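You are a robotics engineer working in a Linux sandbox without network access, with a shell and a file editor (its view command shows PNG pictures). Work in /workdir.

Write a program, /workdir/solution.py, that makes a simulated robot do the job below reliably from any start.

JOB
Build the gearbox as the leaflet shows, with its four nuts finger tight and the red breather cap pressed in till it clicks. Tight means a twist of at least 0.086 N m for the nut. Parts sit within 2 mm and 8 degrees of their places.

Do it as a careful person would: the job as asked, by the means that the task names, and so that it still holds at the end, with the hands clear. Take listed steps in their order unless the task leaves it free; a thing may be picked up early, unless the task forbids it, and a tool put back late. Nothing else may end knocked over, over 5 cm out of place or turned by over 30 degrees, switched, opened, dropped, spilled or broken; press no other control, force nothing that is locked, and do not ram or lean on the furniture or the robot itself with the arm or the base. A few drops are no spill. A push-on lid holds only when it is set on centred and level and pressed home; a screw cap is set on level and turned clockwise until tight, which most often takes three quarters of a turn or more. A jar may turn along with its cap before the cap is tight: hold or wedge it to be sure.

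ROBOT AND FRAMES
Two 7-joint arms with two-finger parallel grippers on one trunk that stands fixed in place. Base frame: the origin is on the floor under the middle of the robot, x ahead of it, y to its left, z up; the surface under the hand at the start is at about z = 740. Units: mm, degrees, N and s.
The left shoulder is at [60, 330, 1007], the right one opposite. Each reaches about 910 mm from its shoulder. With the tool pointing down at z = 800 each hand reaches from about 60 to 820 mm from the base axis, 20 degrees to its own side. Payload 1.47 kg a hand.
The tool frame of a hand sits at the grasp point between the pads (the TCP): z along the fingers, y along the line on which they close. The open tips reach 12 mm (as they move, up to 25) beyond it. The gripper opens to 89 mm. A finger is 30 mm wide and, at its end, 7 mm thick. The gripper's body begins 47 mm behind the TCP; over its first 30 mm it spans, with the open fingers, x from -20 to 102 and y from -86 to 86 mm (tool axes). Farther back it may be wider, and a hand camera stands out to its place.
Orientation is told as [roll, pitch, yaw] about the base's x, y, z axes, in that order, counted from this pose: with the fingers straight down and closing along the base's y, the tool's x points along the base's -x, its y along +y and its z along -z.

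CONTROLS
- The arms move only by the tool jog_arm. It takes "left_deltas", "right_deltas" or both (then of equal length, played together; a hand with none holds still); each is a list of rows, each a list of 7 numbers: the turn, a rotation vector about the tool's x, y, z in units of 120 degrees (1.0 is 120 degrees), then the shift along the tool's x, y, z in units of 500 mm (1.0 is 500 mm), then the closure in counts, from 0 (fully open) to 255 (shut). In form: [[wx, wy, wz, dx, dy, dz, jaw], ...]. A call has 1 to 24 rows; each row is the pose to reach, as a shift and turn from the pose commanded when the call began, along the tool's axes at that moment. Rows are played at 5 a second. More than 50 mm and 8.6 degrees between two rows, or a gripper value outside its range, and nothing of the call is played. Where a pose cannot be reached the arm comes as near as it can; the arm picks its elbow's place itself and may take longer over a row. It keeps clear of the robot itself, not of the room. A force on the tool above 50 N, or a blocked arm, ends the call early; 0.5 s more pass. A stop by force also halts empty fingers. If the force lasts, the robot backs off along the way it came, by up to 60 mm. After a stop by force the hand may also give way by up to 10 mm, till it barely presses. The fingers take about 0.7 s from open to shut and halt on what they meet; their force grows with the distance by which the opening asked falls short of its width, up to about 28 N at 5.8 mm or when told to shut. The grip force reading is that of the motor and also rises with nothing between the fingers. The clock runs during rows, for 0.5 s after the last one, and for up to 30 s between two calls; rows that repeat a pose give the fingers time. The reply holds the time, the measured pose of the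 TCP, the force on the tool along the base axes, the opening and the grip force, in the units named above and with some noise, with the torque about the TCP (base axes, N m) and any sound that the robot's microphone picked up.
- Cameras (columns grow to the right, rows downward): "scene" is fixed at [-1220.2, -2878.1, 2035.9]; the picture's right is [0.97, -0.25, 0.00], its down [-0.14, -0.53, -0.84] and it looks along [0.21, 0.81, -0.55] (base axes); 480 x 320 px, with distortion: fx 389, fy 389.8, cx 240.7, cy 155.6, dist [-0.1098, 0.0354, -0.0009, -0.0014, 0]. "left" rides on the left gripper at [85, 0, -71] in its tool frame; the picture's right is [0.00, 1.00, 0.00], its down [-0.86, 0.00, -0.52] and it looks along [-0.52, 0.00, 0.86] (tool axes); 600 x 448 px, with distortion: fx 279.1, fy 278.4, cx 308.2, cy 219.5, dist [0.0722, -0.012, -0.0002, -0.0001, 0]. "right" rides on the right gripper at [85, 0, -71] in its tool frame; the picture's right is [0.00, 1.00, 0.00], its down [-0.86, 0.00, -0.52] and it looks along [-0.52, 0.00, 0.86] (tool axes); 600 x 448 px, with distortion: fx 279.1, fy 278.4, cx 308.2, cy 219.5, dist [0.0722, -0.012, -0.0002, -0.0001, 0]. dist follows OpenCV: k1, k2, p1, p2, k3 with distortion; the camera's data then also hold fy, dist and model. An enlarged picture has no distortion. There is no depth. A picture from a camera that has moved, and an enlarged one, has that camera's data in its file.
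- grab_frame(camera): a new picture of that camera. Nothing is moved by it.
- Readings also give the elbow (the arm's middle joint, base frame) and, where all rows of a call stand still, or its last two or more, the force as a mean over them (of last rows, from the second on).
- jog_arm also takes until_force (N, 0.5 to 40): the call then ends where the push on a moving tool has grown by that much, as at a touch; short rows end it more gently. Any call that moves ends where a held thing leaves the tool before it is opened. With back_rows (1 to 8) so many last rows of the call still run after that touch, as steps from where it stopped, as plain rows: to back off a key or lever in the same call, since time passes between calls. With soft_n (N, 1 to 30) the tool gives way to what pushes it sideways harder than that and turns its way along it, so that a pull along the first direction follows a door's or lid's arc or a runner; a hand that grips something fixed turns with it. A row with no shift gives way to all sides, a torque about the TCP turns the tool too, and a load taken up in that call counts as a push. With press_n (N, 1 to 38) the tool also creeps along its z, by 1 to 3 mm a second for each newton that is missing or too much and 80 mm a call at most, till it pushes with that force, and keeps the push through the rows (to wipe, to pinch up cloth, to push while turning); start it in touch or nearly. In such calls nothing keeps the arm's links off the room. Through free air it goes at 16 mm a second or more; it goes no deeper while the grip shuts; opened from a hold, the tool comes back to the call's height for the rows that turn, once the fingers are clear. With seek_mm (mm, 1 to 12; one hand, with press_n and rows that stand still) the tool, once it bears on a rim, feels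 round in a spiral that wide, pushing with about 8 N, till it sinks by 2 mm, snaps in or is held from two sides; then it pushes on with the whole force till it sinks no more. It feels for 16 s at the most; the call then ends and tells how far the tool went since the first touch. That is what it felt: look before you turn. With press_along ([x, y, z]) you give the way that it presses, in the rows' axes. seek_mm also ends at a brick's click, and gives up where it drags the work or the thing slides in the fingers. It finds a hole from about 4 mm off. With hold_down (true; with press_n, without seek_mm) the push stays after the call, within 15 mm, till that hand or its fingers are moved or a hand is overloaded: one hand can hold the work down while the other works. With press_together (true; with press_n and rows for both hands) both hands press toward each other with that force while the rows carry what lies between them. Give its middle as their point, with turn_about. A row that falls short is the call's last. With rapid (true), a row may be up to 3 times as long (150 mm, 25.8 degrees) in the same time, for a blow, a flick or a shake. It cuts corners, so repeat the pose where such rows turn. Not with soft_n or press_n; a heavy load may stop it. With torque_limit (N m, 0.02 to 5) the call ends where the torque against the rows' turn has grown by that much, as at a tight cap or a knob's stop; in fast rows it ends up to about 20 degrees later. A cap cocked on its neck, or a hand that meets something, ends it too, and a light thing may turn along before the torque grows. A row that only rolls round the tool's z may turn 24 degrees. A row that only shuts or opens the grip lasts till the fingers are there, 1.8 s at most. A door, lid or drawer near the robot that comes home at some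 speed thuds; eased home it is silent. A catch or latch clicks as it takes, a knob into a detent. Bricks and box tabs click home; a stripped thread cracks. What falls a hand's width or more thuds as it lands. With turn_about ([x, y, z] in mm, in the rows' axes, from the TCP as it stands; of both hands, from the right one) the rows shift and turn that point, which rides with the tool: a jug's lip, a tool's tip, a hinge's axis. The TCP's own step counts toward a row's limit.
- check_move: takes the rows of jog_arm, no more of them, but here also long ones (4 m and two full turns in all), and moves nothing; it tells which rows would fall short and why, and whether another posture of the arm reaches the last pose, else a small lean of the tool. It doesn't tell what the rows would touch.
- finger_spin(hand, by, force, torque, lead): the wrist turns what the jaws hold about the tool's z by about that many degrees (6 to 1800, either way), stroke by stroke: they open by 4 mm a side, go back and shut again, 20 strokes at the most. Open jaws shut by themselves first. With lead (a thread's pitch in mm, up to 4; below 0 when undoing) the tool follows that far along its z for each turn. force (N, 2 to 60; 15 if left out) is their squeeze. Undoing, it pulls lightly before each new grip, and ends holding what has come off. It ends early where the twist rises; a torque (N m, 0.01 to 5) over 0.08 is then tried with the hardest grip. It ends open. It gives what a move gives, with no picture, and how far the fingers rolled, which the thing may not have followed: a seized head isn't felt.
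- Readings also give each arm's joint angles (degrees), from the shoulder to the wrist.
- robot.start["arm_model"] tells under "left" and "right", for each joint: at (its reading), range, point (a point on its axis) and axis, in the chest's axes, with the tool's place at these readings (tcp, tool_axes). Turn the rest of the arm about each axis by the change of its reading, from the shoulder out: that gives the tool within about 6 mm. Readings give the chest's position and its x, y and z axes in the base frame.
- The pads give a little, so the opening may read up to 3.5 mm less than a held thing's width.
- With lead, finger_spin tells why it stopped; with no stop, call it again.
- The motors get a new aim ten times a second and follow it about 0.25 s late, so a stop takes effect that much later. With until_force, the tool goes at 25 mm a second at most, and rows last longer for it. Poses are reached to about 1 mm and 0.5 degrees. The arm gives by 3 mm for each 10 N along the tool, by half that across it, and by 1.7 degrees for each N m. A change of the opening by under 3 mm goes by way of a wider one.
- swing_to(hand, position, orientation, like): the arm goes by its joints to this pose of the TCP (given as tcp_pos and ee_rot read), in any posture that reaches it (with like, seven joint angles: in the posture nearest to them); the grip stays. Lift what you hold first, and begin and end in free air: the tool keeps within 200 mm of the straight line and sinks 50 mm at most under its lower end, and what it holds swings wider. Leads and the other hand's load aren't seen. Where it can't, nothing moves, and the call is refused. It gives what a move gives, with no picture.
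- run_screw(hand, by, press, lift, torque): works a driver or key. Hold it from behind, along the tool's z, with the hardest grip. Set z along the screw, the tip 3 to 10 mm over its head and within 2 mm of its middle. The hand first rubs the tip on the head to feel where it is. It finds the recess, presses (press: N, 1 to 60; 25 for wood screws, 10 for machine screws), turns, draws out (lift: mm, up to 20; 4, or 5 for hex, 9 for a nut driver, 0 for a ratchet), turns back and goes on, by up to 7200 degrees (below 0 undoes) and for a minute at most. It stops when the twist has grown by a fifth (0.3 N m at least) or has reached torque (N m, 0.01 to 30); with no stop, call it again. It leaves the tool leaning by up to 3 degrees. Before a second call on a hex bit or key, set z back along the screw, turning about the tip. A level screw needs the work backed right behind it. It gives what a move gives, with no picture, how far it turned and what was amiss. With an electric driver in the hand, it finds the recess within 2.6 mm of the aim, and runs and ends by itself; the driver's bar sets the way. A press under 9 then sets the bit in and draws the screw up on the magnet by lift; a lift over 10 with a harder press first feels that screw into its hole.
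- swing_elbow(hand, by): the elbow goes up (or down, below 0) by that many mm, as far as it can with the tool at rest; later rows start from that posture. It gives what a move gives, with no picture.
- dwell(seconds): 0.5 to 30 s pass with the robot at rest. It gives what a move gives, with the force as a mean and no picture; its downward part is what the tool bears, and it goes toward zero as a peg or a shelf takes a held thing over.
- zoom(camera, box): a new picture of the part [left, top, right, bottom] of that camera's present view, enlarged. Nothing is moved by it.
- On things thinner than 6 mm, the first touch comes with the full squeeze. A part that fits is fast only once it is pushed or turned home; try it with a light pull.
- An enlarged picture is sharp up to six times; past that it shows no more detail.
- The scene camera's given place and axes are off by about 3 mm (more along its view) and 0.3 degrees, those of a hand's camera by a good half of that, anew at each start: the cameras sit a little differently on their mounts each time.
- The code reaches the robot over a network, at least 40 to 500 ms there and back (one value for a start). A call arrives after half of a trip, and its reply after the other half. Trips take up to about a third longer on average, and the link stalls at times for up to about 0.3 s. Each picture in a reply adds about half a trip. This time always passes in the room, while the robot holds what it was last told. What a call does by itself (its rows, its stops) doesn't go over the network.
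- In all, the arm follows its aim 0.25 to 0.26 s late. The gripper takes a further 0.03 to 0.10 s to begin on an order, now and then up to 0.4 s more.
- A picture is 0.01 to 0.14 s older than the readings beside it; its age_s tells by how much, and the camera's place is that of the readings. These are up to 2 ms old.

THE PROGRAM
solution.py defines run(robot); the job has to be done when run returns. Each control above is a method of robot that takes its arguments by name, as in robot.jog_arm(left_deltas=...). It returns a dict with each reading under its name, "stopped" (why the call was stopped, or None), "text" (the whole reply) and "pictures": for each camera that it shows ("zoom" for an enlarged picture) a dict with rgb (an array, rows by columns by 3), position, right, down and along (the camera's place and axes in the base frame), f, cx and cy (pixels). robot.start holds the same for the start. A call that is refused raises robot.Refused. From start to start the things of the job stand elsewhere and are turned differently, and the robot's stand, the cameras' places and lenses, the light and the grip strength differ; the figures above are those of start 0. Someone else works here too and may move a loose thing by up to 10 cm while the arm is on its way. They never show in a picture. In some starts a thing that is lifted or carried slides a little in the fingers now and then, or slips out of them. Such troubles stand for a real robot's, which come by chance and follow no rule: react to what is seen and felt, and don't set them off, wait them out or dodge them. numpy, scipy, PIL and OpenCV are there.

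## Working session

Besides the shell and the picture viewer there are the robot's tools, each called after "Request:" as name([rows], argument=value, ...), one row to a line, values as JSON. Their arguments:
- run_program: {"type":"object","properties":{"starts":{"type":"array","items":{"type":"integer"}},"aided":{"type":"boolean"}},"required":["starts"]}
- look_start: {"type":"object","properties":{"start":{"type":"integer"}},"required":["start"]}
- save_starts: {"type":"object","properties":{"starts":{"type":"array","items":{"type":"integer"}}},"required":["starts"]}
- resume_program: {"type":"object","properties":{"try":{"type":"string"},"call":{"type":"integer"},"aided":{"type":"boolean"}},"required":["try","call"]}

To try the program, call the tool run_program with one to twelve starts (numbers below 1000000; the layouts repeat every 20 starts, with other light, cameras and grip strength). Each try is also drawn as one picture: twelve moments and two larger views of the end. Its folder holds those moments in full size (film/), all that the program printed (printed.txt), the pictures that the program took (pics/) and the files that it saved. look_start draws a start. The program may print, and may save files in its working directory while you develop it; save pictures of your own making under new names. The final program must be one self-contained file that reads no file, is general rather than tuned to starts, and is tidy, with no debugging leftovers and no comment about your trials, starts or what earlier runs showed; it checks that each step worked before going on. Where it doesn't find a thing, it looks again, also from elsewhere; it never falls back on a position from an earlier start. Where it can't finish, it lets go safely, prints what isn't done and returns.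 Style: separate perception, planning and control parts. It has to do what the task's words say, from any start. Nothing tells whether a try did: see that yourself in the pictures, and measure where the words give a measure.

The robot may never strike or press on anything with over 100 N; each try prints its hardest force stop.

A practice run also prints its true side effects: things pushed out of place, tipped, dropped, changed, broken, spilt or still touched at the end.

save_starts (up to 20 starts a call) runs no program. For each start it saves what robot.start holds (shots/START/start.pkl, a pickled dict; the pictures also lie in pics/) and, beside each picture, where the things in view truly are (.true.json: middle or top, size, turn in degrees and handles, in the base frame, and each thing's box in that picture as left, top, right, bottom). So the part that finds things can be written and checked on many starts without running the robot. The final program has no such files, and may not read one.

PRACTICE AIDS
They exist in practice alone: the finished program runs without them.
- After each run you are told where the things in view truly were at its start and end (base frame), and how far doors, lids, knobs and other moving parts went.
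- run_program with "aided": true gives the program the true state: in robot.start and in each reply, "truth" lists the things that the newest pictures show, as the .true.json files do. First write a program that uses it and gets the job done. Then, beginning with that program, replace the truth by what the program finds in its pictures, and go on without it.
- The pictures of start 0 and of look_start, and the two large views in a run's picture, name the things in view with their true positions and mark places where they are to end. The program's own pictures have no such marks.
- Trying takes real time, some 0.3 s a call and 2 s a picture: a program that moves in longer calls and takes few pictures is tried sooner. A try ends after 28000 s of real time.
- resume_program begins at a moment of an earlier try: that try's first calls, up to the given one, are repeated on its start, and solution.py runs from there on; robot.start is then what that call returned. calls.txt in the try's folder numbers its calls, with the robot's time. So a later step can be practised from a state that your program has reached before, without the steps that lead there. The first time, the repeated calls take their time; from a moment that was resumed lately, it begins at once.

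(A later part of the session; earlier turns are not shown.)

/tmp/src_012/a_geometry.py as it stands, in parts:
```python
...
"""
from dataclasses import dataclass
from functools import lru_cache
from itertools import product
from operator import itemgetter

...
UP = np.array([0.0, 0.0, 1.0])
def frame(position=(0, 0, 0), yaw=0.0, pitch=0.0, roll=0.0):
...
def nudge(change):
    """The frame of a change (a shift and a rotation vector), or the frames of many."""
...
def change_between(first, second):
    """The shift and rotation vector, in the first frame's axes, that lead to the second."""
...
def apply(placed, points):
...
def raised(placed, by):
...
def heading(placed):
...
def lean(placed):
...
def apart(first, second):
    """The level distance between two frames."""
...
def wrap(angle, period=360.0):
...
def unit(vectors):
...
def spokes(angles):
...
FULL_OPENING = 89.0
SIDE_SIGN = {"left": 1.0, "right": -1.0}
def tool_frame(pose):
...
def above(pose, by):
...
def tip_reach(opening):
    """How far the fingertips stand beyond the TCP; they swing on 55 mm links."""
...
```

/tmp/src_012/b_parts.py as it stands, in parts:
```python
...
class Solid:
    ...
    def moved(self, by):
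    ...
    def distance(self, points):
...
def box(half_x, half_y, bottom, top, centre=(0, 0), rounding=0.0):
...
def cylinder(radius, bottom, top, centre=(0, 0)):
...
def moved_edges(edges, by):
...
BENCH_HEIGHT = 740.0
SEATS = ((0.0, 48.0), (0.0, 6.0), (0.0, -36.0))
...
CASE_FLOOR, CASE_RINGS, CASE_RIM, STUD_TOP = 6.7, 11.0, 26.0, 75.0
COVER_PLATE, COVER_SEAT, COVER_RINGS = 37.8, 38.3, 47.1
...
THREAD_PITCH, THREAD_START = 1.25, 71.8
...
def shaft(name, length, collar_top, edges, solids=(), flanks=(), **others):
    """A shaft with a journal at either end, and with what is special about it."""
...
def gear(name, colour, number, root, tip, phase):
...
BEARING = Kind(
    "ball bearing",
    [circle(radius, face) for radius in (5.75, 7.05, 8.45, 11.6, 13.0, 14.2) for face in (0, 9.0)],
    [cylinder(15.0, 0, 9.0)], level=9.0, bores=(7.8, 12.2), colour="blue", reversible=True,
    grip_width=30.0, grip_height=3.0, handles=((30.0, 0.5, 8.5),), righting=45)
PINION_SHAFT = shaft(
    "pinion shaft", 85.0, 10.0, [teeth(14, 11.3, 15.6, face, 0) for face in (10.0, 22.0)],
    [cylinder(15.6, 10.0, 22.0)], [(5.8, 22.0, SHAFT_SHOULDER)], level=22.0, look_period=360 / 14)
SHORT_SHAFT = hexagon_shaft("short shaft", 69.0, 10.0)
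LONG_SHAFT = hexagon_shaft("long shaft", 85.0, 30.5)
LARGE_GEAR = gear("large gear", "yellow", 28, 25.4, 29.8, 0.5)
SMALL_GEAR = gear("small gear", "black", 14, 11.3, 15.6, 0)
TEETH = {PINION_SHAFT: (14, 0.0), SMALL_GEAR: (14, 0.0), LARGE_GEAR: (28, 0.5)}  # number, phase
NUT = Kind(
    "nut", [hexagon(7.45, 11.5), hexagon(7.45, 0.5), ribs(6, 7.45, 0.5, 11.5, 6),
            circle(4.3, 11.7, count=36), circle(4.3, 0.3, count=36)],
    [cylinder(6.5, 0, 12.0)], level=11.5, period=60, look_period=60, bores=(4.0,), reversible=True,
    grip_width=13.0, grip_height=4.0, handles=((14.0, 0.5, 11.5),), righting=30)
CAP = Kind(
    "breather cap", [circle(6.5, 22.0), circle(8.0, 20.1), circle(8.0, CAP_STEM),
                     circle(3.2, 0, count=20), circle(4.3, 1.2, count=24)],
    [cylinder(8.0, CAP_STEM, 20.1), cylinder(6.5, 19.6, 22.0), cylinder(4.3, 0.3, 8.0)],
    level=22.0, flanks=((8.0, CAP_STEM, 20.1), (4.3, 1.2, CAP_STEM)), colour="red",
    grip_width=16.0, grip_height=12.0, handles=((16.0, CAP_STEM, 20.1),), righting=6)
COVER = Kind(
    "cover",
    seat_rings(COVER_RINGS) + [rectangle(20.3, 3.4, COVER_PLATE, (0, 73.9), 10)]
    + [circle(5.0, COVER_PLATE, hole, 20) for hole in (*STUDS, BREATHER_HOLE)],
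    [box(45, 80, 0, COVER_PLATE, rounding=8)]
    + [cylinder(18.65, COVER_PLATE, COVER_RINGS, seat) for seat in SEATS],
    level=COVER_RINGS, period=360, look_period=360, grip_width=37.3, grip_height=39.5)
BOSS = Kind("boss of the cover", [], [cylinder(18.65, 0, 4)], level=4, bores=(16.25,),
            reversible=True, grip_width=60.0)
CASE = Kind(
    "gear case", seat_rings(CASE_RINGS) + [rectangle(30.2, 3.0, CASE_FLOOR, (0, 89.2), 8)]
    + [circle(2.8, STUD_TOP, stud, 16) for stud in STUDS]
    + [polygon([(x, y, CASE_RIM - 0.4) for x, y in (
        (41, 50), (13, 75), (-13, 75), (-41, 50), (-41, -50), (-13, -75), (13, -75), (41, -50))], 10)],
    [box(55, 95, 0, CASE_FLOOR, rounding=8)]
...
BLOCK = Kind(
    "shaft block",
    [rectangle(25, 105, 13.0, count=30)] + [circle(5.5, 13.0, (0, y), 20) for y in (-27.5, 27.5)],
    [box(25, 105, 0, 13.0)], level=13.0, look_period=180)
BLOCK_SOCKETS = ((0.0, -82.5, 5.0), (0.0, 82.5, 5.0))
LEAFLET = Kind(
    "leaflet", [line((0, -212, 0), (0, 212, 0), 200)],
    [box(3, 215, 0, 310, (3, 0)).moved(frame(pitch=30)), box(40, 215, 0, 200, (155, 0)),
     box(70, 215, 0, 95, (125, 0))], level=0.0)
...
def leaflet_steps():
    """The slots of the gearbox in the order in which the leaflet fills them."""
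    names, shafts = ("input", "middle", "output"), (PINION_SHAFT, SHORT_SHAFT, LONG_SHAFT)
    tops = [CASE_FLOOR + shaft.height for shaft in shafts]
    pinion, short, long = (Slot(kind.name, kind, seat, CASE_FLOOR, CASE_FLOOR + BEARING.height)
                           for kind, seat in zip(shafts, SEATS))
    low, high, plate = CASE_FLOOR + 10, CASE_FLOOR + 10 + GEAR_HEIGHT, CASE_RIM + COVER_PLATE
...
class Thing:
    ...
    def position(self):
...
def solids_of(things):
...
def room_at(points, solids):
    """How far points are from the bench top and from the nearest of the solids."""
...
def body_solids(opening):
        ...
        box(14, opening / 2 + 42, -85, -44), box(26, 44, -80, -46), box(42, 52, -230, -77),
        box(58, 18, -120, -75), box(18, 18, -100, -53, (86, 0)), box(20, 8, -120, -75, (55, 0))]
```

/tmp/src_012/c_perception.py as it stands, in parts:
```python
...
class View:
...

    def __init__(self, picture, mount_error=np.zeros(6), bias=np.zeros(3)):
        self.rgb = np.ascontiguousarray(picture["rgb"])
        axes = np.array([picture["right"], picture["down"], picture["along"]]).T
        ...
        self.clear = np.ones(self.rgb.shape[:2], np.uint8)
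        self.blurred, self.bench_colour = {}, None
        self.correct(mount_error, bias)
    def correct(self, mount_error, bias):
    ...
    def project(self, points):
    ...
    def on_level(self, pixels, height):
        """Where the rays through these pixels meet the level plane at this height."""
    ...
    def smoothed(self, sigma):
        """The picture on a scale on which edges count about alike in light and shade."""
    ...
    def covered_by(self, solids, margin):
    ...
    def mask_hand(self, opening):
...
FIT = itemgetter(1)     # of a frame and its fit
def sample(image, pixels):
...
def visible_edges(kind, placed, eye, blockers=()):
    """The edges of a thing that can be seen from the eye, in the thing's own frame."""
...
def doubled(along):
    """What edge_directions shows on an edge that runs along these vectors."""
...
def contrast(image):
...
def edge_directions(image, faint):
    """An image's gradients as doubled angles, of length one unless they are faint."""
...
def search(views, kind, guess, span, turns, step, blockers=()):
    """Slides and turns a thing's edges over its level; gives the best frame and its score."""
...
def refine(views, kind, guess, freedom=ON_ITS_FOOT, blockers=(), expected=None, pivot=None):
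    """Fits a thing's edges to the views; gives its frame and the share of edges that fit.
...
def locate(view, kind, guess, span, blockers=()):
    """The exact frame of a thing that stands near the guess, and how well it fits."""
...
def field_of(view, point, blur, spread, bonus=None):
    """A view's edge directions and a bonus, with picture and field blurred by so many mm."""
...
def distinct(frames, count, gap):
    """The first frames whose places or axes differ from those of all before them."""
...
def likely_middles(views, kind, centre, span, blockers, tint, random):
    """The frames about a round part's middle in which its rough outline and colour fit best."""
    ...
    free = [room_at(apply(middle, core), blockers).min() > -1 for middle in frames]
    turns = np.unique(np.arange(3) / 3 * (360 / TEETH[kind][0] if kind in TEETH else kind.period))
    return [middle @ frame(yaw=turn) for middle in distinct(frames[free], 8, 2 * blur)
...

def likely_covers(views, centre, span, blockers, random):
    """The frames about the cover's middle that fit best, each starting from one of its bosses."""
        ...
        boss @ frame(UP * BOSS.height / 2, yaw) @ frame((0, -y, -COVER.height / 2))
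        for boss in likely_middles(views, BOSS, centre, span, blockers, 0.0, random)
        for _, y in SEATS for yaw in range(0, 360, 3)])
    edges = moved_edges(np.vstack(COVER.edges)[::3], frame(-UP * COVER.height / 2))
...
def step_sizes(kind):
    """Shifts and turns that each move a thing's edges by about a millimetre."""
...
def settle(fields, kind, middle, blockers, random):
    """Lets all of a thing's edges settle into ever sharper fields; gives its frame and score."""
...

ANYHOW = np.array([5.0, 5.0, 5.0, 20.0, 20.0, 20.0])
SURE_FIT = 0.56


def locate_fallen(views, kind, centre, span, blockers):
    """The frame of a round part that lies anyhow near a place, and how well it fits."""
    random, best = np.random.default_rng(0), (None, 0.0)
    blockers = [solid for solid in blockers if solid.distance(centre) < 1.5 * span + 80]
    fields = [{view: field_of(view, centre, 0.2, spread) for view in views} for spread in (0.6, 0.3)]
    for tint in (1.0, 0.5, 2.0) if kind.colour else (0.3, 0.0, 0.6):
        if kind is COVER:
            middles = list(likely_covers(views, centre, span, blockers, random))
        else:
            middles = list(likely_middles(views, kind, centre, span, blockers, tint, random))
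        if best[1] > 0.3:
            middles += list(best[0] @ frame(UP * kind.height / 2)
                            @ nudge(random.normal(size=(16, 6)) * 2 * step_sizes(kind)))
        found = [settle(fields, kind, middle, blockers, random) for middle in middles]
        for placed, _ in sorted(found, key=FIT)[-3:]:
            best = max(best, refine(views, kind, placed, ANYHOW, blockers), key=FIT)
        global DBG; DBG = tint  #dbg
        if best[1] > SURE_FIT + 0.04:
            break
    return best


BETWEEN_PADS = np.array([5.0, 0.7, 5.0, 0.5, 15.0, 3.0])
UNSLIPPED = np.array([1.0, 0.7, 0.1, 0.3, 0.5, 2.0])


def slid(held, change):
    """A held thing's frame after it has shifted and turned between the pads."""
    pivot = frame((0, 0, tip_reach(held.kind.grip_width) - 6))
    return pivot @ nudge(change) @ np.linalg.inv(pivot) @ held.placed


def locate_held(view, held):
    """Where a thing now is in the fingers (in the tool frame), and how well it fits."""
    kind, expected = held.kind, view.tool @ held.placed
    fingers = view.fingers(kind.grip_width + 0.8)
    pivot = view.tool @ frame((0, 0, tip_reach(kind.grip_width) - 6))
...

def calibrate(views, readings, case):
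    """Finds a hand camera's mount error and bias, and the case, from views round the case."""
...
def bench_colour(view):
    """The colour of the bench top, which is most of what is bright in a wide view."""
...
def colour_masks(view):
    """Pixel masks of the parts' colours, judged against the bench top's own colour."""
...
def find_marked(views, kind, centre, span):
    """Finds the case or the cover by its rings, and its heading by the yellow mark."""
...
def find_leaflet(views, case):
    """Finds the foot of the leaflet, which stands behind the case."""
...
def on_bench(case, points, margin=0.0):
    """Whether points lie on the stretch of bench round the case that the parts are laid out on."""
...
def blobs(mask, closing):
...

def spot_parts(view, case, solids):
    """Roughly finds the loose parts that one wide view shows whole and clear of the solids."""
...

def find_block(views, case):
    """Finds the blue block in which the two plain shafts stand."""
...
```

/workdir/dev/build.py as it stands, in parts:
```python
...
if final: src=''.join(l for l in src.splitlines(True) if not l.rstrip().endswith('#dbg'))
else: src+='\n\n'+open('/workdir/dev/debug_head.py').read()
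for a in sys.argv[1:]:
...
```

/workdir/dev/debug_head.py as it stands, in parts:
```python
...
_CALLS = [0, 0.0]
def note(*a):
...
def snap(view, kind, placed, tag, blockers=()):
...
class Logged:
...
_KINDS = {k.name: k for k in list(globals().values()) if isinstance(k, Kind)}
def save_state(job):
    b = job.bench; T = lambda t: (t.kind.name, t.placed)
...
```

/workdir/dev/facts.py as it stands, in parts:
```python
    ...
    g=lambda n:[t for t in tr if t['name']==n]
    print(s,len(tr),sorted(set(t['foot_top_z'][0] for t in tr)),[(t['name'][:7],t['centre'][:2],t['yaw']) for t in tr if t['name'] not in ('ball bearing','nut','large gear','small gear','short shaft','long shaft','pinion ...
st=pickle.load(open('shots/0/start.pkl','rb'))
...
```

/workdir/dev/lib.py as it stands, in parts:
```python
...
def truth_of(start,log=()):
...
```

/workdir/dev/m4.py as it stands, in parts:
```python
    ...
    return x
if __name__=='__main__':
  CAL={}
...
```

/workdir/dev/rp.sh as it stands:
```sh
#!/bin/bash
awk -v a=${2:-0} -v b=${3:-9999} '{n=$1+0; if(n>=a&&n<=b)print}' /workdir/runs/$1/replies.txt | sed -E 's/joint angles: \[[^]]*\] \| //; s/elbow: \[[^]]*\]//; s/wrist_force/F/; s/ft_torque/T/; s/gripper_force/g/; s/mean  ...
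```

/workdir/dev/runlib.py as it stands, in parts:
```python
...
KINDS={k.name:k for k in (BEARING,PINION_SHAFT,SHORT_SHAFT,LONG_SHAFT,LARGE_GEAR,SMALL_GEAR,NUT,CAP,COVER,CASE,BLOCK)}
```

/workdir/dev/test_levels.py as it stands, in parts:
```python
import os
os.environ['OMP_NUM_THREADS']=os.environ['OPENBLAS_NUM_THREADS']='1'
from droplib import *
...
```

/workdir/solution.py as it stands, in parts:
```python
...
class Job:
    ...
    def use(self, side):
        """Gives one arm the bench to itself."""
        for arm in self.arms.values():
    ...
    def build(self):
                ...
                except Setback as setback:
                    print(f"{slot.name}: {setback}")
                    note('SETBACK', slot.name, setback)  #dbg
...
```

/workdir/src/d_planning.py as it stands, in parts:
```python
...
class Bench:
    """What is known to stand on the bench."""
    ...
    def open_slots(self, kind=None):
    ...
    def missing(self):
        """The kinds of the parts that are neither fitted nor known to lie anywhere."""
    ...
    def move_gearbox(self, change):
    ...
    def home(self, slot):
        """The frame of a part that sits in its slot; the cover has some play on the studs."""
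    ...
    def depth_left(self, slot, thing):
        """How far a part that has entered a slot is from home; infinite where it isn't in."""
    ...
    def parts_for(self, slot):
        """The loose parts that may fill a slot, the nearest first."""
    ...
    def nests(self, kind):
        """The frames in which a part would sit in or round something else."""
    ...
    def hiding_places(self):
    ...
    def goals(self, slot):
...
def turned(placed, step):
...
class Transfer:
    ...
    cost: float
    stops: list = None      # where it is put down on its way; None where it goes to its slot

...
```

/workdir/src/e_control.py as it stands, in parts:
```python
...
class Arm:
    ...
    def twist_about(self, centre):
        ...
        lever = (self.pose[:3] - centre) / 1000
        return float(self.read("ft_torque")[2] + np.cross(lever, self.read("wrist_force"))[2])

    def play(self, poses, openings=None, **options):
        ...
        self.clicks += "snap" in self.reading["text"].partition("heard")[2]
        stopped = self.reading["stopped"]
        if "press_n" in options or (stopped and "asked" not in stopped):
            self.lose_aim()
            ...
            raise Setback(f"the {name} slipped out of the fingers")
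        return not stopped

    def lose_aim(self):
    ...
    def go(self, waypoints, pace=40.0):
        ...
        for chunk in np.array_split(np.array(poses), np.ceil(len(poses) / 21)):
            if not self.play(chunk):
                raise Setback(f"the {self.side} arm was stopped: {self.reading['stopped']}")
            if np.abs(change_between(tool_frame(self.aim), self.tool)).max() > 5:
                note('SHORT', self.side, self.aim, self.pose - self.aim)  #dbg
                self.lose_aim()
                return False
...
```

```bash
cd /workdir && python3 - <<'E'
p='/workdir/src/e_control.py';s=open(p).read()
s=s.replace('''        stopped = self.reading["stopped"]
        if "press_n" in options or (stopped and "asked" not in stopped):''','''        stopped, short = self.reading["stopped"], "short by" in self.reading["text"]
        if short or "press_n" in options or (stopped and "asked" not in stopped):''')
s=s.replace("        return not stopped\n","        return not (stopped or short)\n")
s=s.replace('''            if not self.play(chunk):
                raise Setback(f"the {self.side} arm was stopped: {self.reading['stopped']}")
            if np.abs(change_between(tool_frame(self.aim), self.tool)).max() > 5:
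                note('SHORT', self.side, self.aim, self.pose - self.aim)  #dbg
''','''            played = self.play(chunk)
            if self.reading["stopped"]:
                raise Setback(f"the {self.side} arm {self.reading['stopped']}")
            if not played or np.abs(change_between(tool_frame(self.aim), self.tool)).max() > 5:
                note('SHORT', self.side, chunk[-1], self.pose - chunk[-1])  #dbg
''')
open(p,'w').write(s)

p='/workdir/src/a_geometry.py';s=open(p).read()
s=s.replace('''from dataclasses import dataclass
from functools import lru_cache
from itertools import product
''','''from collections import Counter
from dataclasses import dataclass, replace
from functools import lru_cache
from heapq import heapify, heappop, heappush
from itertools import islice, product
''')
open(p,'w').write(s)

p='/workdir/src/b_parts.py';s=open(p).read()
s=s.replace('''LARGE_GEAR = gear(''','''SHAFTS = (PINION_SHAFT, SHORT_SHAFT, LONG_SHAFT)
LARGE_GEAR = gear(''')
s=s.replace('''look_period=360, grip_width=37.3, grip_height=39.5)''','''look_period=360, grip_width=37.3, grip_height=39.5,
    handles=((37.3, COVER_PLATE, COVER_RINGS),))''')
s=s.replace('''BLOCK_SOCKETS = ((0.0, -82.5, 5.0), (0.0, 82.5, 5.0))''','''BLOCK_SOCKETS = [(0.0, y, 5.0) for y in (-82.5, 82.5, -27.5, 27.5)]''')
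s=s.replace('''    names, shafts = ("input", "middle", "output"), (PINION_SHAFT, SHORT_SHAFT, LONG_SHAFT)
    tops = [CASE_FLOOR + shaft.height for shaft in shafts]''','''    names = ("input", "middle", "output")
    tops = [CASE_FLOOR + kind.height for kind in SHAFTS]''').replace("zip(shafts, SEATS))","zip(SHAFTS, SEATS))")
s=s.replace('''box(20, 8, -120, -75, (55, 0))]''','''box(20, 8, -120, -75, (55, 0)),
        box(55, 125, -300, -190)]''')
open(p,'w').write(s)

p='/workdir/src/c_perception.py';s=open(p).read()
s=s.replace('''bias=np.zeros(3)):
        self.rgb''','''bias=np.zeros(3), bench_colour=None):
        self.rgb''').replace("self.blurred, self.bench_colour = {}, None","self.blurred, self.bench_colour = {}, bench_colour")
a=s.index("    turns = np.unique(np.arange(3) / 3");b=s.index("def likely_covers")
s=s[:a]+'''    return distinct(frames[free], 8, 2 * blur)


'''+s[b:]
s=s.replace('''        for boss in likely_middles(views, BOSS, centre, span, blockers, 0.0, random)
        for _, y in SEATS''','''        for boss in likely_middles(views, BOSS, centre, span, blockers, 0.0, random)
        if lean(boss) < 50 for _, y in SEATS''')
a=s.index("ANYHOW = np.array");b=s.index("def calibrate(views")
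s=s[:a]+'''ANYHOW = np.array([5.0, 5.0, 5.0, 20.0, 20.0, 20.0])


def credit(views, kind, placed, blockers):
    """How much a fit counts: less where most of the thing is hidden, nothing below the bench."""
    shown, all_told = (sum(len(visible_edges(kind, placed, view.eye, solids)) for view in views)
                       for solids in (blockers, []))
    sunk = room_at(apply(placed, np.vstack(kind.edges)[:, :3]), []).min() < -2.5
    return 0.0 if sunk or not shown else min(1.0, 2 * shown / all_told)


def locate_anyhow(views, kind, centre, span, blockers, hints=()):
    """The frame of a part that lies anyhow near a place, and how well it fits.

    The hints are frames to be tried besides those that the search comes up with.
    """
    random, best, halfway = np.random.default_rng(0), (None, 0.0), frame(UP * kind.height / 2)
    blockers = [solid for solid in blockers if solid.distance(centre) < 1.5 * span + 80]
    hints = [hint @ halfway for hint in hints if apart(hint @ halfway, frame(centre)) < 1.3 * span]
    fields = [{view: field_of(view, centre, 0.2, blur) for view in views} for blur in (0.6, 0.3)]
    period = 360 / TEETH[kind][0] if kind in TEETH else kind.period % 360
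    for tint in (1.0, 0.5, 2.0) if kind.colour else (0.3, 0.0, 0.6):
        if kind is COVER:
            middles = likely_covers(views, centre, span, blockers, random)
        else:
            middles = likely_middles(views, kind, centre, span, blockers, tint, random)
        middles = [middle @ frame(yaw=turn) for middle in (*middles, *hints)
                   for turn in np.unique(np.arange(3) / 3 * period)]
        found = [settle(fields, kind, middle, blockers, random) for middle in middles]
        for placed, _ in sorted(found, key=FIT)[-3:]:
            placed, fit = refine(views, kind, placed, ANYHOW, blockers)
            best = max(best, (placed, fit * credit(views, kind, placed, blockers)), key=FIT)
        global DBG; DBG = tint  #dbg
        if best[1] > 0.62:
            break
        jitter = nudge(random.normal(size=(8, 6)) * 2 * step_sizes(kind))
        hints = best[0] @ halfway @ jitter if best[1] > 0.3 else []
    return best


JUST_TAKEN = np.array([3.0, 0.7, 0.1, 0.3, 0.5, 2.0])
SAGGED = np.array([0.15, 0.7, 5.0, 0.3, 0.5, 2.0])
BETWEEN_PADS = np.array([5.0, 0.7, 5.0, 0.5, 15.0, 3.0])


def locate_held(view, held, width, likely):
    """Where a thing now is in the fingers (in the tool frame), and how well it fits.

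    One picture hardly tells a shift along the pads from one toward their tips, so a change
    within the likely freedom is preferred unless another fits clearly better.
    """
    kind, expected, fingers = held.kind, view.tool @ held.placed, view.fingers(width + 0.8)
    pivot = view.tool @ frame((0, 0, tip_reach(width) - 6))
    lever = np.linalg.inv(pivot) @ expected
    field = cv2.GaussianBlur(edge_directions(view.smoothed(1.0), 0.012), (0, 0), 1.5)
    shifts = np.array(list(product(np.arange(-10, 10.1, 0.5), [0.0], np.arange(-6, 14.1, 0.5))))
    changes, scores = [], []
    for tilt in np.arange(-24, 24.1, 2.0):
        placed = pivot @ frame(pitch=tilt) @ lever
        edges = moved_edges(visible_edges(kind, placed, view.eye, fingers), placed)[::2]
        if not len(edges):
            return held.placed, 0.0
        along = unit(view.project(edges[:, :3] + 0.01 * edges[:, 3:]) - view.project(edges[:, :3]))
        pixels = view.project(edges[:, :3] + (shifts @ view.tool[:3, :3].T)[:, None])
        scores.append(np.sum(sample(field, pixels) * doubled(along), axis=-1).mean(axis=1))
        changes.append(np.hstack([shifts, np.tile([0, tilt, 0], (len(shifts), 1))]))
    changes = np.array(changes)

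    def best_within(freedom, starts):
        ranks = scores - 0.015 * np.sum((changes / freedom) ** 2, axis=-1)
        best = changes[np.arange(len(ranks)), ranks.argmax(axis=1)][np.argsort(-ranks.max(axis=1))]
        return max((refine([view], kind, pivot @ nudge(change) @ lever, freedom, fingers, expected,
                           pivot) for change in best[:starts]), key=FIT)

    usual, other = best_within(likely, 1), best_within(BETWEEN_PADS, 3)
    note('   held', *[x for p, f in (usual, other) for x in (change_between(pivot, p @ np.linalg.inv(lever)), f)])  #dbg
    placed, fit = other if other[1] > usual[1] + 0.15 else usual
    return np.linalg.inv(view.tool) @ placed, fit


def locate_seated(views, kind, home, blockers):
    """The frame of a part that should sit at home, and how well it fits."""
    guess, _ = search(views[:1], kind, home, 4, np.arange(-10, 10.1), max(0.3, kind.radius / 100),
                      blockers)
    return refine(views, kind, guess, np.array([0.3, 0.3, 5, 1, 1, 20.0]), blockers, home)


'''+s[b:]
a=s.index("def spot_parts");b=s.index("def find_block")
s=s[:a]+'''def spot_patches(view, case, solids):
    """The patches on the bench in a wide view, clear of the solids: their kinds and middles."""
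    pixels = np.dstack(np.indices(view.clear.shape)[::-1])
    ground = view.on_level(pixels, BENCH_HEIGHT)
    steep = unit(view.eye - ground)[..., 2] > 0.55
    usable = view.clear & (1 - view.covered_by(solids, 6)) & on_bench(case, ground) & steep
    inner = cv2.erode(usable, np.ones((3, 3), np.uint8), borderValue=0)
    masks = colour_masks(view)
    busy = np.any([contrast(view.smoothed(0.8)) > 0.045,
                   *(masks[colour] for colour in ("blue", "red", "yellow", "dark"))], axis=0)
    for contour in blobs(busy & (usable > 0), 3):
        outline = contour[:, 0]
        filled = cv2.drawContours(np.zeros_like(usable), [contour], 0, 1, -1)
        share = {name: mask[filled > 0].mean() for name, mask in masks.items()}
        flat = view.on_level(outline, BENCH_HEIGHT + 8)[:, :2].astype(np.float32)
        area = cv2.contourArea(flat) * unit(view.eye - np.r_[flat.mean(axis=0), BENCH_HEIGHT])[2]
        kind, colour = classify(share, area, 1 - inner[outline[:, 1], outline[:, 0]].mean())
        depth = cv2.distanceTransform(filled, cv2.DIST_L2, 3)
        core = masks[colour] & (filled > 0) if colour else depth > 0.75 * depth.max()
        if area > 80:
            level = 0.6 * kind.level if kind else 8
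            yield kind, view.on_level(pixels[core].mean(axis=0), BENCH_HEIGHT + level) - UP * level


def classify(share, area, cut):
    """The kind of part that a patch is, if any, and the colour that marks its middle."""
    if cut > 0.3:
        return None, None
    if share["yellow"] > 0.3 and 1200 < area < 5500:
        return LARGE_GEAR, "yellow"
    if share["red"] > 0.2 and 120 < area < 1000:
        return CAP, "red"
    if share["blue"] > 0.08 and 350 < area < 1700:
        return BEARING, "blue"
    if max(share["yellow"], share["red"], share["blue"], share["green"]) > 0.25:
        return None, None
    if share["dark"] > 0.2 and 550 < area < 1900:
        return SMALL_GEAR, "dark"
    if cut < 0.1 and 110 < area < 600:
        return NUT, None
    if cut < 0.2 and 650 < area < 2200:
        return PINION_SHAFT, None
    return None, None


def spot_in_all(views, case, solids):
    """Joins the views' patches into things, of no kind where none is plain; the surest first."""
    groups = []
    for view in views:
        for kind, middle in spot_patches(view, case, solids):
            group = next((g for g in groups if np.linalg.norm(g[0][1] - middle) < 18), None)
            if group is None:
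                groups.append(group := [])
            group.append((kind, middle))
    things = []
    for group in sorted(groups, key=len, reverse=True):
        kinds = [kind for kind, _ in group if kind]
        kind = max(kinds, key=kinds.count, default=None)
        middle = np.median([middle for seen, middle in group if seen is kind], axis=0)
        things.append(Thing(kind, frame(middle)))
        things[-1].count = len(group)  #dbg
    return things


def best_view(views, thing, blockers):
    """The wide view that shows most of a thing, from close by."""
    def merit(view):
        points = apply(thing.placed, np.vstack(thing.kind.edges)[::9, :3])
        clear = sample(view.clear, view.project(points)[None])[0]
        sight = points[:, None] + unit(view.eye - points)[:, None] * np.arange(10, 200, 4)[:, None]
        shown = room_at(sight.reshape(-1, 3), blockers).reshape(len(points), -1).min(axis=1) > 0
        return np.mean(clear * shown) ** 2 / np.linalg.norm(view.eye - thing.position)

    return max(sorted(views, key=lambda view: apart(view.camera, thing.placed))[:5], key=merit)


'''+s[b:]
open(p,'w').write(s)
E
cat > src/f_job.py <<'E'


# ======================================================================================
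# The job
# ======================================================================================

ATTEMPTS = 8
GOOD_FIT, FAIR_FIT, POOR_FIT = 0.58, 0.42, 0.3
SURVEY_STATIONS = ((360, 470), (590, 400), (590, 110), (400, 30), (360, 270))
LOOK_ALIKES = ((NUT, PINION_SHAFT, SMALL_GEAR), (SHORT_SHAFT, LONG_SHAFT))


class Scout:
    """Moves the cameras about and keeps what is known of the bench up to date."""

    def __init__(self, robot):
        self.arms = {side: Arm(robot, side) for side in SIDE_SIGN}
        self.slots = leaflet_steps()
        self.bench = None
        self.surveys = 0

    def solids(self):
        return self.bench.solids() if self.bench else []

    def use(self, side):
        """Gives one arm the bench to itself."""
        for arm in self.arms.values():
            if arm.side != side:
                arm.park(self.solids())
        return self.arms.get(side)

    def sides(self):
        """Both sides, that of the arm at work first."""
        return sorted(SIDE_SIGN, key=lambda side: self.arms[side].parked)

    def survey(self):
        """Looks all over the bench for the gearbox, the furniture and the parts."""
        stations = self.look_over_bench()
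        views = list(stations)
        if self.bench is None:
            self.set_up(stations)
        bench = self.bench
        earlier, bench.loose = bench.loose, []
        bench.furniture[BLOCK] = find_block(views, bench.origin) or bench.furniture[BLOCK]
        if not self.track_gearbox(self.over_gearbox()):
            self.find_gearbox_anew(views)
        self.confirm(self.candidates(views, earlier), stations)
        if bench.missing():
            self.search_missing(views)
        note('SURVEYED', len(bench.loose), 'missing', [k.name for k in bench.missing()])  #dbg

    def look_over_bench(self):
        """Wide views of all the bench, from new places each time, with their arms and poses."""
        stations, shift = {}, 25 * spokes(137 * self.surveys) * (self.surveys > 0)
        self.surveys += 1
        for side in self.sides():
            arm, sign = self.use(side), SIDE_SIGN[side]
            arm.park(self.solids())
            arm.open_to(FULL_OPENING)
            colours = []
            for x, y in SURVEY_STATIONS + shift[:2]:
                pose = within_reach(side, np.array([x, sign * y, 985, 0, 10, sign * 90.0]))
                arm.travel(pose, self.solids())
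                view = arm.wide_view()
                stations[view] = (arm, pose)
                colours.append(bench_colour(view))
            arm.bench_colour = np.median(colours, axis=0)
        return stations

    def set_up(self, stations):
        """Finds the case, the leaflet and the block, and calibrates the cameras on the case."""
        views = list(stations)
        case = find_marked(views, CASE, (500, 0), 250)
        leaflet = case and find_leaflet(views, case.placed)
        block = case and find_block(views, case.placed)
        if not (leaflet and block):
            raise Setback("the case, the leaflet or the shaft block is not in sight")
        solids = solids_of([case, leaflet])
        first, second = (self.calibrate(side, case, solids) for side in self.sides())
        case.placed = first @ nudge(change_between(first, second) / 2)
        for view, (arm, _) in stations.items():
            view.correct(arm.mount_error, arm.bias)
        self.bench = Bench(case, self.slots)
        self.bench.furniture.update({LEAFLET: leaflet, BLOCK: block})

    def calibrate(self, side, case, solids):
        """Calibrates a hand's camera; gives the frame of the case as that camera has it."""
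        arm, views, tools = self.use(side), [], []
        rings = [cylinder(19, 0, CASE_RINGS, seat).moved(case.placed) for seat in SEATS]
        for turn, back, height in ((-90, 0, 130), (0, -60, 130), (0, 85, 130), (0, 0, 230),
                                   (90, 0, 130)):
            yaw = easy_yaw(side, case.position) + SIDE_SIGN[side] * turn
            pose = np.r_[case.position + spokes(yaw) * back + UP * height, 0, 0, yaw]
            arm.travel(within_reach(side, pose), solids)
            views.append(arm.close_view(rings, 12).mask_hand(arm.opening))
            tools.append(arm.tool)
        result = calibrate(views, tools, case.placed)
        arm.park(solids)
        if result is None:
            raise Setback(f"the {side} camera doesn't show the case clearly")
        arm.mount_error, arm.bias, placed = result
        note('cal', side, arm.mount_error, arm.bias, placed[:3, 3], heading(placed))  #dbg
        return placed

    def candidates(self, views, earlier):
        """The parts that seem to stand on the bench, and those that stood there last time."""
        bench = self.bench
        sockets = [bench.furniture[BLOCK].placed @ frame(socket) for socket in BLOCK_SOCKETS[:2]]
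        large = [] if bench.cover else [find_marked(views, COVER, (520, 100), 480)]
        if bench.open_slots(LONG_SHAFT):
            large += [Thing(LONG_SHAFT, socket) for socket in sockets]
        large = [thing for thing in large if thing]
        spotted = spot_in_all(views, bench.origin, bench.solids() + solids_of(large))
        things = [thing for thing in earlier if lean(thing.placed) < UPRIGHT]
        for thing in large + spotted:
            if thing.kind and all(apart(thing.placed, other.placed) > 10 for other in things):
                things.append(thing)
        return [thing for thing in things
                if all(apart(thing.placed, frame(pose[:3])) > 25 for pose in bench.mishaps)]

    def confirm(self, candidates, stations):
        """Takes a close look at each candidate from the station that shows it best."""
        solids = self.solids()
        best = {thing: best_view(stations, thing, solids) for thing in candidates}
        for view, (arm, pose) in sorted(stations.items(), key=lambda item: item[1][0].parked):
            things = [thing for thing in candidates if best[thing] is view]
            if things:
                self.use(arm.side).travel(pose, solids)
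            for thing in things:
                if self.inspect(arm, thing):
                    self.enlist(thing)

    def enlist(self, thing):
        """Adds a part to those that are known, unless it is one of them seen again."""
        if all(np.linalg.norm(thing.middle - other.middle) > 8 for other in self.bench.loose):
            self.bench.loose.append(thing)

    def inspect(self, arm, thing):
        """Looks closely at a standing part to see what and where it is; tells if it is there."""
        kinds = next((kinds for kinds in LOOK_ALIKES if thing.kind in kinds), [thing.kind])
        view = arm.close_view(thing.solids, 14)
        blockers = self.bench.solids(but=thing) + view.fingers(arm.opening)
        placed, fit, kind = max(((*locate(view, kind, thing.placed, 14, blockers), kind)
                                 for kind in kinds), key=FIT)
        note('inspect', kind.name, placed[:3, 3], heading(placed), 'moved', (placed[:3, 3] - thing.position)[:2], 'fit', fit)  #dbg
        snap(view, kind, placed, 'inspect', blockers)  #dbg
        if fit > GOOD_FIT:
            thing.kind, thing.placed = kind, placed
        return fit > GOOD_FIT

    def search_missing(self, views):
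        """Studies the patches that nothing accounts for, and the places that may hide a part."""
        bench, studied = self.bench, []
        patches = [thing.position + 15 * UP
                   for thing in spot_in_all(views, bench.origin, bench.solids())]
        hidden = bench.hiding_places()
        note('leads', [k.name for k in bench.missing()], np.round(patches).tolist())  #dbg
        for place in patches[:2] + hidden[:4] + patches[2:8] + hidden[4:]:
            if bench.missing() and all(np.linalg.norm((place - old)[:2]) > 35 for old in studied):
                self.study(place)
                studied.append(place)

    def look_round(self, solids, margin):
        """Enlarged views of some solids from several sides."""
        middle = np.mean([solid.placed[:3, 3] for solid in solids], axis=0)
        arm, views = self.use("left" if middle[1] > 0 else "right"), []
        arm.asked_opening = FULL_OPENING
        for pose in viewpoints(arm.side, middle, self.solids()):
            arm.travel(pose, self.solids())
            views.append(arm.close_view(solids, margin).mask_hand(arm.opening))
        return views

    def study(self, place):
        """Looks for the missing parts round a place, however they may lie."""
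        bench = self.bench
        views, absent = self.look_round([cylinder(65, -15, 35).moved(frame(place))], 0), []
        for kind in bench.missing() if len(views) > 1 else []:
            if kind in absent:
                continue
            placed, fit = locate_anyhow(views, kind, place, 60, bench.solids(), bench.nests(kind))
            thing = Thing(kind, placed)
            keep('study', views, kind, place, placed, fit, bench)  #dbg
            if fit > FAIR_FIT and len(closer := self.look_round(thing.solids, 10)) > 1:
                centre = thing.middle  #dbg
                thing.placed, fit = locate_anyhow(closer, kind, thing.middle, 12, bench.solids(),
                                                  [placed])
                keep('closer', closer, kind, centre, thing.placed, fit, bench)  #dbg
            if fit > GOOD_FIT:
                self.enlist(thing)
            else:
                absent.append(kind)

    def over_gearbox(self):
        """Brings an empty hand over the gearbox."""
        arm = self.use(self.sides()[0])
        arm.asked_opening = FULL_OPENING
        pose = np.r_[self.bench.case.position + 135 * UP, 0, 0, 90 * SIDE_SIGN[arm.side]]
        arm.travel(within_reach(arm.side, pose), self.solids())
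        return arm

    def track_gearbox(self, arm):
        """Looks where the case is now, for it stands loose; tells whether it was seen."""
        bench = self.bench
        top = bench.cover or bench.case
        view = arm.close_view(bench.case.solids[1:], 6)
        hand = view.fingers(arm.opening) + (arm.load.solids if arm.held else [])
        blockers = bench.solids(but=top) + hand
        guess, _ = search([view], top.kind, top.placed, 12, np.arange(-5, 5.1), 0.8, blockers)
        placed, fit = refine([view], top.kind, guess, blockers=blockers)
        note('track', top.kind.name, change_between(top.placed, placed)[[0, 1, 5]], fit)  #dbg
        snap(view, top.kind, placed, 'track', blockers)  #dbg
        if fit < POOR_FIT:
            return False
        bench.move_gearbox(placed @ np.linalg.inv(top.placed))
        if bench.cover:
            play = np.array([0.7, 0.7, 0.01, 0.01, 0.01, 0.4])
            case, fit = refine([view], CASE, bench.case.placed, play,
                               bench.solids(but=bench.case) + hand)
            note('   studs', change_between(bench.case.placed, case)[[0, 1, 5]], fit)  #dbg
            if fit > POOR_FIT:
                bench.case.placed = case
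        return True

    def find_gearbox_anew(self, views):
        """Follows a gearbox that has been moved far; one that is only hidden stays as known."""
        top = self.bench.cover or self.bench.case
        found = find_marked(views, top.kind, top.position, 130)
        if found:
            change = frame((*found.position[:2], top.position[2]), heading(found.placed))
            change = change @ np.linalg.inv(top.placed)
            self.bench.move_gearbox(change)
            if not self.track_gearbox(self.over_gearbox()):
                self.bench.move_gearbox(np.linalg.inv(change))

    def check_gearbox(self, slot):
        """Looks where the gearbox is, and how the parts that a gear must fit are turned."""
        arm = self.over_gearbox()
        self.track_gearbox(arm)
        for thing in (self.bench.fitted[other] for other in (slot.shaft, slot.mate) if other):
            view = arm.close_view(thing.solids, 6)
            blockers = self.bench.solids(but=thing) + view.fingers(arm.opening)
            placed, fit = locate(view, thing.kind, thing.placed, 4, blockers)
            note('heading', thing.kind.name, wrap(heading(placed) - heading(thing.placed), thing.kind.look_period), fit)  #dbg
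            snap(view, thing.kind, placed, 'heading', blockers)  #dbg
            if fit > GOOD_FIT:
                thing.placed = frame(thing.position, heading(placed))

    def check_hold(self, arm, likely):
        """Looks how the part sits in the fingers; tells whether that could be made out."""
        view = arm.close_view(arm.load.solids, 9)
        placed, fit = locate_held(view, arm.held, arm.grip.width, likely)
        snap(view, arm.held.kind, view.tool @ placed, 'hold', view.fingers(arm.grip.width + 0.8))  #dbg
        if fit > FAIR_FIT:
            arm.held.placed = placed
        return fit > FAIR_FIT

    def check_seated(self, arm, slot, turn):
        """Looks whether a part sits at home, from several sides if in doubt, and notes it."""
        thing = Thing(slot.kind, frame(self.bench.home(slot)[:3, 3], turn))
        views = [arm.close_view(thing.solids, 8)]
        hand = views[0].fingers(arm.opening)
        for again in (False, True):
            if again:
                views, hand = self.look_round(thing.solids, 8) or views, []
            placed, fit = locate_seated(views, slot.kind, thing.placed, self.solids() + hand)
            note('verify', slot.name, change_between(thing.placed, placed), 'fit', fit)  #dbg
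            snap(views[0], slot.kind, placed, 'verify', self.solids() + hand)  #dbg
            if fit > GOOD_FIT and abs(placed[2, 3] - thing.position[2]) < 2 and lean(placed) < 8:
                self.bench.fitted[slot] = Thing(slot.kind, frame(thing.position, heading(placed)))
                return
        raise Setback(f"the {slot.kind.name} doesn't sit right")


class Job(Scout):
    """Fits the parts one after the other."""

    def approach(self, plan):
        arm = self.use(plan.side)
        arm.asked_opening = min(plan.opening, FULL_OPENING)
        arm.travel(arm.shape.hovering(plan.pose), self.solids())
        return arm

    def choose(self, slot, parts):
        """The first of the parts that the fingers can get at, and the plan for it."""
        for thing in parts:
            plan = plan_transfer(self.bench, thing, slot)
            if plan:
                note('plan', thing.kind.name, plan.side, plan.pose, plan.opening, plan.cost, f'RELAY {lean(thing.placed):.0f}>{lean(plan.grip.rest):.0f}' if plan.stops else 'direct')  #dbg
                return thing, plan
        raise Setback(f"no {slot.kind.name} is {'within reach' if parts else 'in sight'}")

    def fetch(self, slot):
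        """Takes a part into a hand that can fit it, by way of the bench where it has to."""
        for _ in range(4):
            thing, plan = self.choose(slot, self.bench.parts_for(slot))
            if lean(thing.placed) < UPRIGHT:
                if not self.inspect(self.approach(plan), thing) or thing.kind is not slot.kind:
                    raise Setback(f"the {slot.kind.name} is no longer where it was")
                thing, plan = self.choose(slot, [thing])
            arm = self.approach(plan)
            self.pick_up(arm, thing, plan)
            if not plan.stops:
                return arm
            self.put_down(arm, plan.stops)
        raise Setback(f"no hand can bring the {slot.kind.name} to the case")

    def close_on(self, arm, plan):
        name = plan.grip.kind.name
        if not arm.feel_to(plan.pose, 4) and arm.pose[2] > plan.pose[2] + 1.5:
            raise Setback(f"the fingers met something on the way to the {name}")
        arm.grip = plan.grip
        arm.open_to(0)
        note('gripped', name, arm.opening, arm.read('gripper_force'), arm.pose - plan.pose)  #dbg
        if abs(arm.opening - plan.grip.width + 1) > 3:
            raise Setback(f"the fingers missed the {name}")

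    def pick_up(self, arm, thing, plan):
        kind = thing.kind
        self.close_on(arm, plan)
        held = np.linalg.inv(arm.tool) @ thing.placed
        held[1, 3] -= apply(held @ pinch_axis(kind), UP * kind.grip_height)[1]
        arm.held = Thing(kind, held)
        if not self.check_hold(arm, JUST_TAKEN) and not plan.stops:
            arm.release()
            raise Setback(f"the {kind.name} sits askew in the fingers")
        self.bench.loose.remove(thing)
        arm.rise()

    def carry(self, arm, goals, stroke=0.0):
        """Brings the held part over the best of the goals, and gives that goal."""
        goal, _ = best_placing(arm.side, arm.grip, goals, self.solids(), stroke)
        pose = hand_pose(arm.side, goal @ arm.grip.tool)
        note('carry', pose, _)  #dbg
        arm.travel(arm.shape.hovering(pose), self.solids())
        return goal

    def put_down(self, arm, stops):
        kind, stop = arm.held.kind, self.carry(arm, stops)
        if arm.feel_to(above(arm.bringing(stop), 22), 4):
            self.check_hold(arm, SAGGED if lean(arm.tool) > 170 else BETWEEN_PADS)
            if arm.feel_to(above(arm.bringing(stop), 7), 4):
                arm.feel_to(above(arm.bringing(stop), -6), 2.5, 1.0)
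        thing = arm.load
        note('put down', kind.name, thing.position - stop[:3, 3], lean(thing.placed), arm.read('wrist_force'))  #dbg
        arm.release()
        arm.release()
        arm.rise()
        place = np.r_[thing.middle[:2], BENCH_HEIGHT]
        if will_stand(kind, stop):
            self.bench.loose.append(Thing(kind, frame(place, heading(thing.placed))))
        else:
            self.study(place + 15 * UP)

    def enter(self, arm, slot):
        """Brings the held part into its slot, as far as the fingers take it."""
        bench, kind = self.bench, slot.kind
        short_of_home = {NUT: THREAD_START - slot.home, CAP: 4.0}.get(kind, 0.0)
        for _ in range(3):
            goal = self.carry(arm, bench.goals(slot), stroke_of(kind))
            before = bench.home(slot)
            if kind is not COVER and not self.track_gearbox(arm):
                raise Setback("the gearbox is no longer where it was")
            goal = bench.home(slot) @ np.linalg.inv(before) @ goal
            entry = raised(goal, BENCH_HEIGHT + slot.entry - goal[2, 3])
            if not arm.feel_to(above(arm.bringing(entry), 18), 4):
                raise Setback(f"something is in the way of the {kind.name}")
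            if not self.check_hold(arm, SAGGED) or lean(arm.held.placed) < 172:
                raise Setback(f"the {kind.name} has turned in the fingers")
            arm.move(above(arm.bringing(entry), 5))
            if insert(arm, raised(goal, short_of_home)):
                return
            arm.rise()
        raise Setback(f"the {kind.name} would not go in")

    def secure(self, arm, slot, thing):
        """Screws or presses home a part that has entered its slot, and lets go of it."""
        kind, fast = slot.kind, True
        top = apply(self.bench.home(slot), UP * kind.height)
        if kind is NUT:
            arm.held = None
            fast = run_down(arm, thing)
        elif kind is CAP and arm.held:
            click_in(arm)
        arm.release()
        if kind is BEARING:
            fast = push_home(arm, top, 15.0)
        elif kind is CAP and not arm.clicks:
            fast = push_home(arm, top, 2.0)
        arm.rise()
        if not fast:
            raise Setback(f"the {kind.name} did not get fast")
        self.check_seated(arm, slot, heading(thing.placed) if kind is not NUT else arm.aim[5])

    def fit(self, slot):
        bench, kind = self.bench, slot.kind
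        for arm in self.arms.values():
            arm.clicks = 0
        thing = next(iter(bench.parts_for(slot)), None)
        left = bench.depth_left(slot, thing) if thing else np.inf
        if kind in (BEARING, NUT, CAP) and np.isfinite(left):
            plan = plan_return(bench, thing, slot)
            arm = self.approach(plan)
            if kind is NUT:
                self.close_on(arm, plan)
            else:
                arm.feel_to(plan.pose, 4)
            self.secure(arm, slot, bench.loose.pop(bench.loose.index(thing)))
        elif left < 1.5:
            bench.fitted[slot] = bench.loose.pop(bench.loose.index(thing))
        else:
            if slot.shaft or kind is COVER:
                self.check_gearbox(slot)
            arm = self.fetch(slot)
            self.enter(arm, slot)
            self.secure(arm, slot, arm.load)

    def free_hands(self):
        """Puts down what a hand still holds, and takes the hands up."""
        for arm in self.arms.values():
            if arm.held:
                arm.rise()
                spots = free_spots(self.bench, arm.held.kind, self.solids())
                self.put_down(arm, rests_on(spots[:8], arm.grip))
            elif not arm.parked:
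                arm.release()
                arm.rise()

    def persist(self, slot):
        """Tries to fill a slot, with a new survey after each setback; tells whether it did."""
        for attempt in range(ATTEMPTS):
            try:
                if attempt or not self.bench:
                    self.free_hands()
                    self.survey()
                save_state(self)  #dbg
                self.fit(slot)
                self.bench.mishaps.clear()
                return True
            except Setback as setback:
                print(f"{slot.name}: {setback}")
                note('SETBACK', slot.name, setback)  #dbg
                if self.bench:
                    self.bench.mishaps += [arm.pose for arm in self.arms.values() if not arm.parked]
                    save_state(self)  #dbg
        return False

    def withdraw(self):
        """Leaves the bench with empty hands."""
        for _ in range(3):
            try:
                self.free_hands()
                self.use(None)
                return
            except Setback as setback:
                print(f"withdrawing: {setback}")

    def build(self):
        for number, slot in enumerate(self.slots):
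            if self.bench and slot in self.bench.fitted: continue  #dbg
            if not self.persist(slot):
                print("Not done:", ", ".join(slot.name for slot in self.slots[number:]))
                break
        else:
            print("The gearbox is built: the nuts are tight and the breather cap is home.")
        self.withdraw()


def run(robot):
    robot = Logged(robot)  #dbg
    Job(robot).build()
E
python3 - <<'E'
p='/workdir/dev/debug_head.py';s=open(p).read()
a=s.index("def save_state");s=s[:a]+'''_T = lambda t: (t.kind.name, t.placed)
def bench_state(b):
    return dict(case=b.case.placed, origin=b.origin, furniture=[_T(t) for t in b.furniture.values()], loose=[_T(t) for t in b.loose],
        fitted={s.name: _T(t) for s, t in b.fitted.items()}, mishaps=b.mishaps)
def keep(tag, views, kind, centre, placed, fit, bench):
    note(tag, kind.name, centre, *([Thing(kind, placed).middle, lean(placed)] if placed is not None else []), 'fit', fit)
    pickle.dump(dict(views=[{k: x for k, x in vars(v).items() if k != 'blurred'} for v in views], kind=kind.name, centre=centre, placed=placed, fit=fit, bench=bench_state(bench)),
                open(f'{tag}_{_CALLS[0]}_{kind.name.replace(" ", "")}.pkl', 'wb'))
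    if placed is not None:
        for k, v in enumerate(views): snap(v, kind, placed, f'{tag}{k}', bench.solids())
def save_state(job):
    if any(a.held for a in job.arms.values()): return
    pickle.dump(dict(bench_state(job.bench), surveys=job.surveys,
        arms={s: {k: v for k, v in vars(a).items() if k not in ('robot', 'lens', 'held', 'reading', 'grip')} | dict(reading={k: v for k, v in a.reading.items() if k != 'pictures'}) for s, a in job.arms.items()}),
        open(f'state_{_CALLS[0]}.pkl', 'wb'))
def load_bench(d, slots):
    T = lambda t: Thing(_KINDS[t[0]], t[1])
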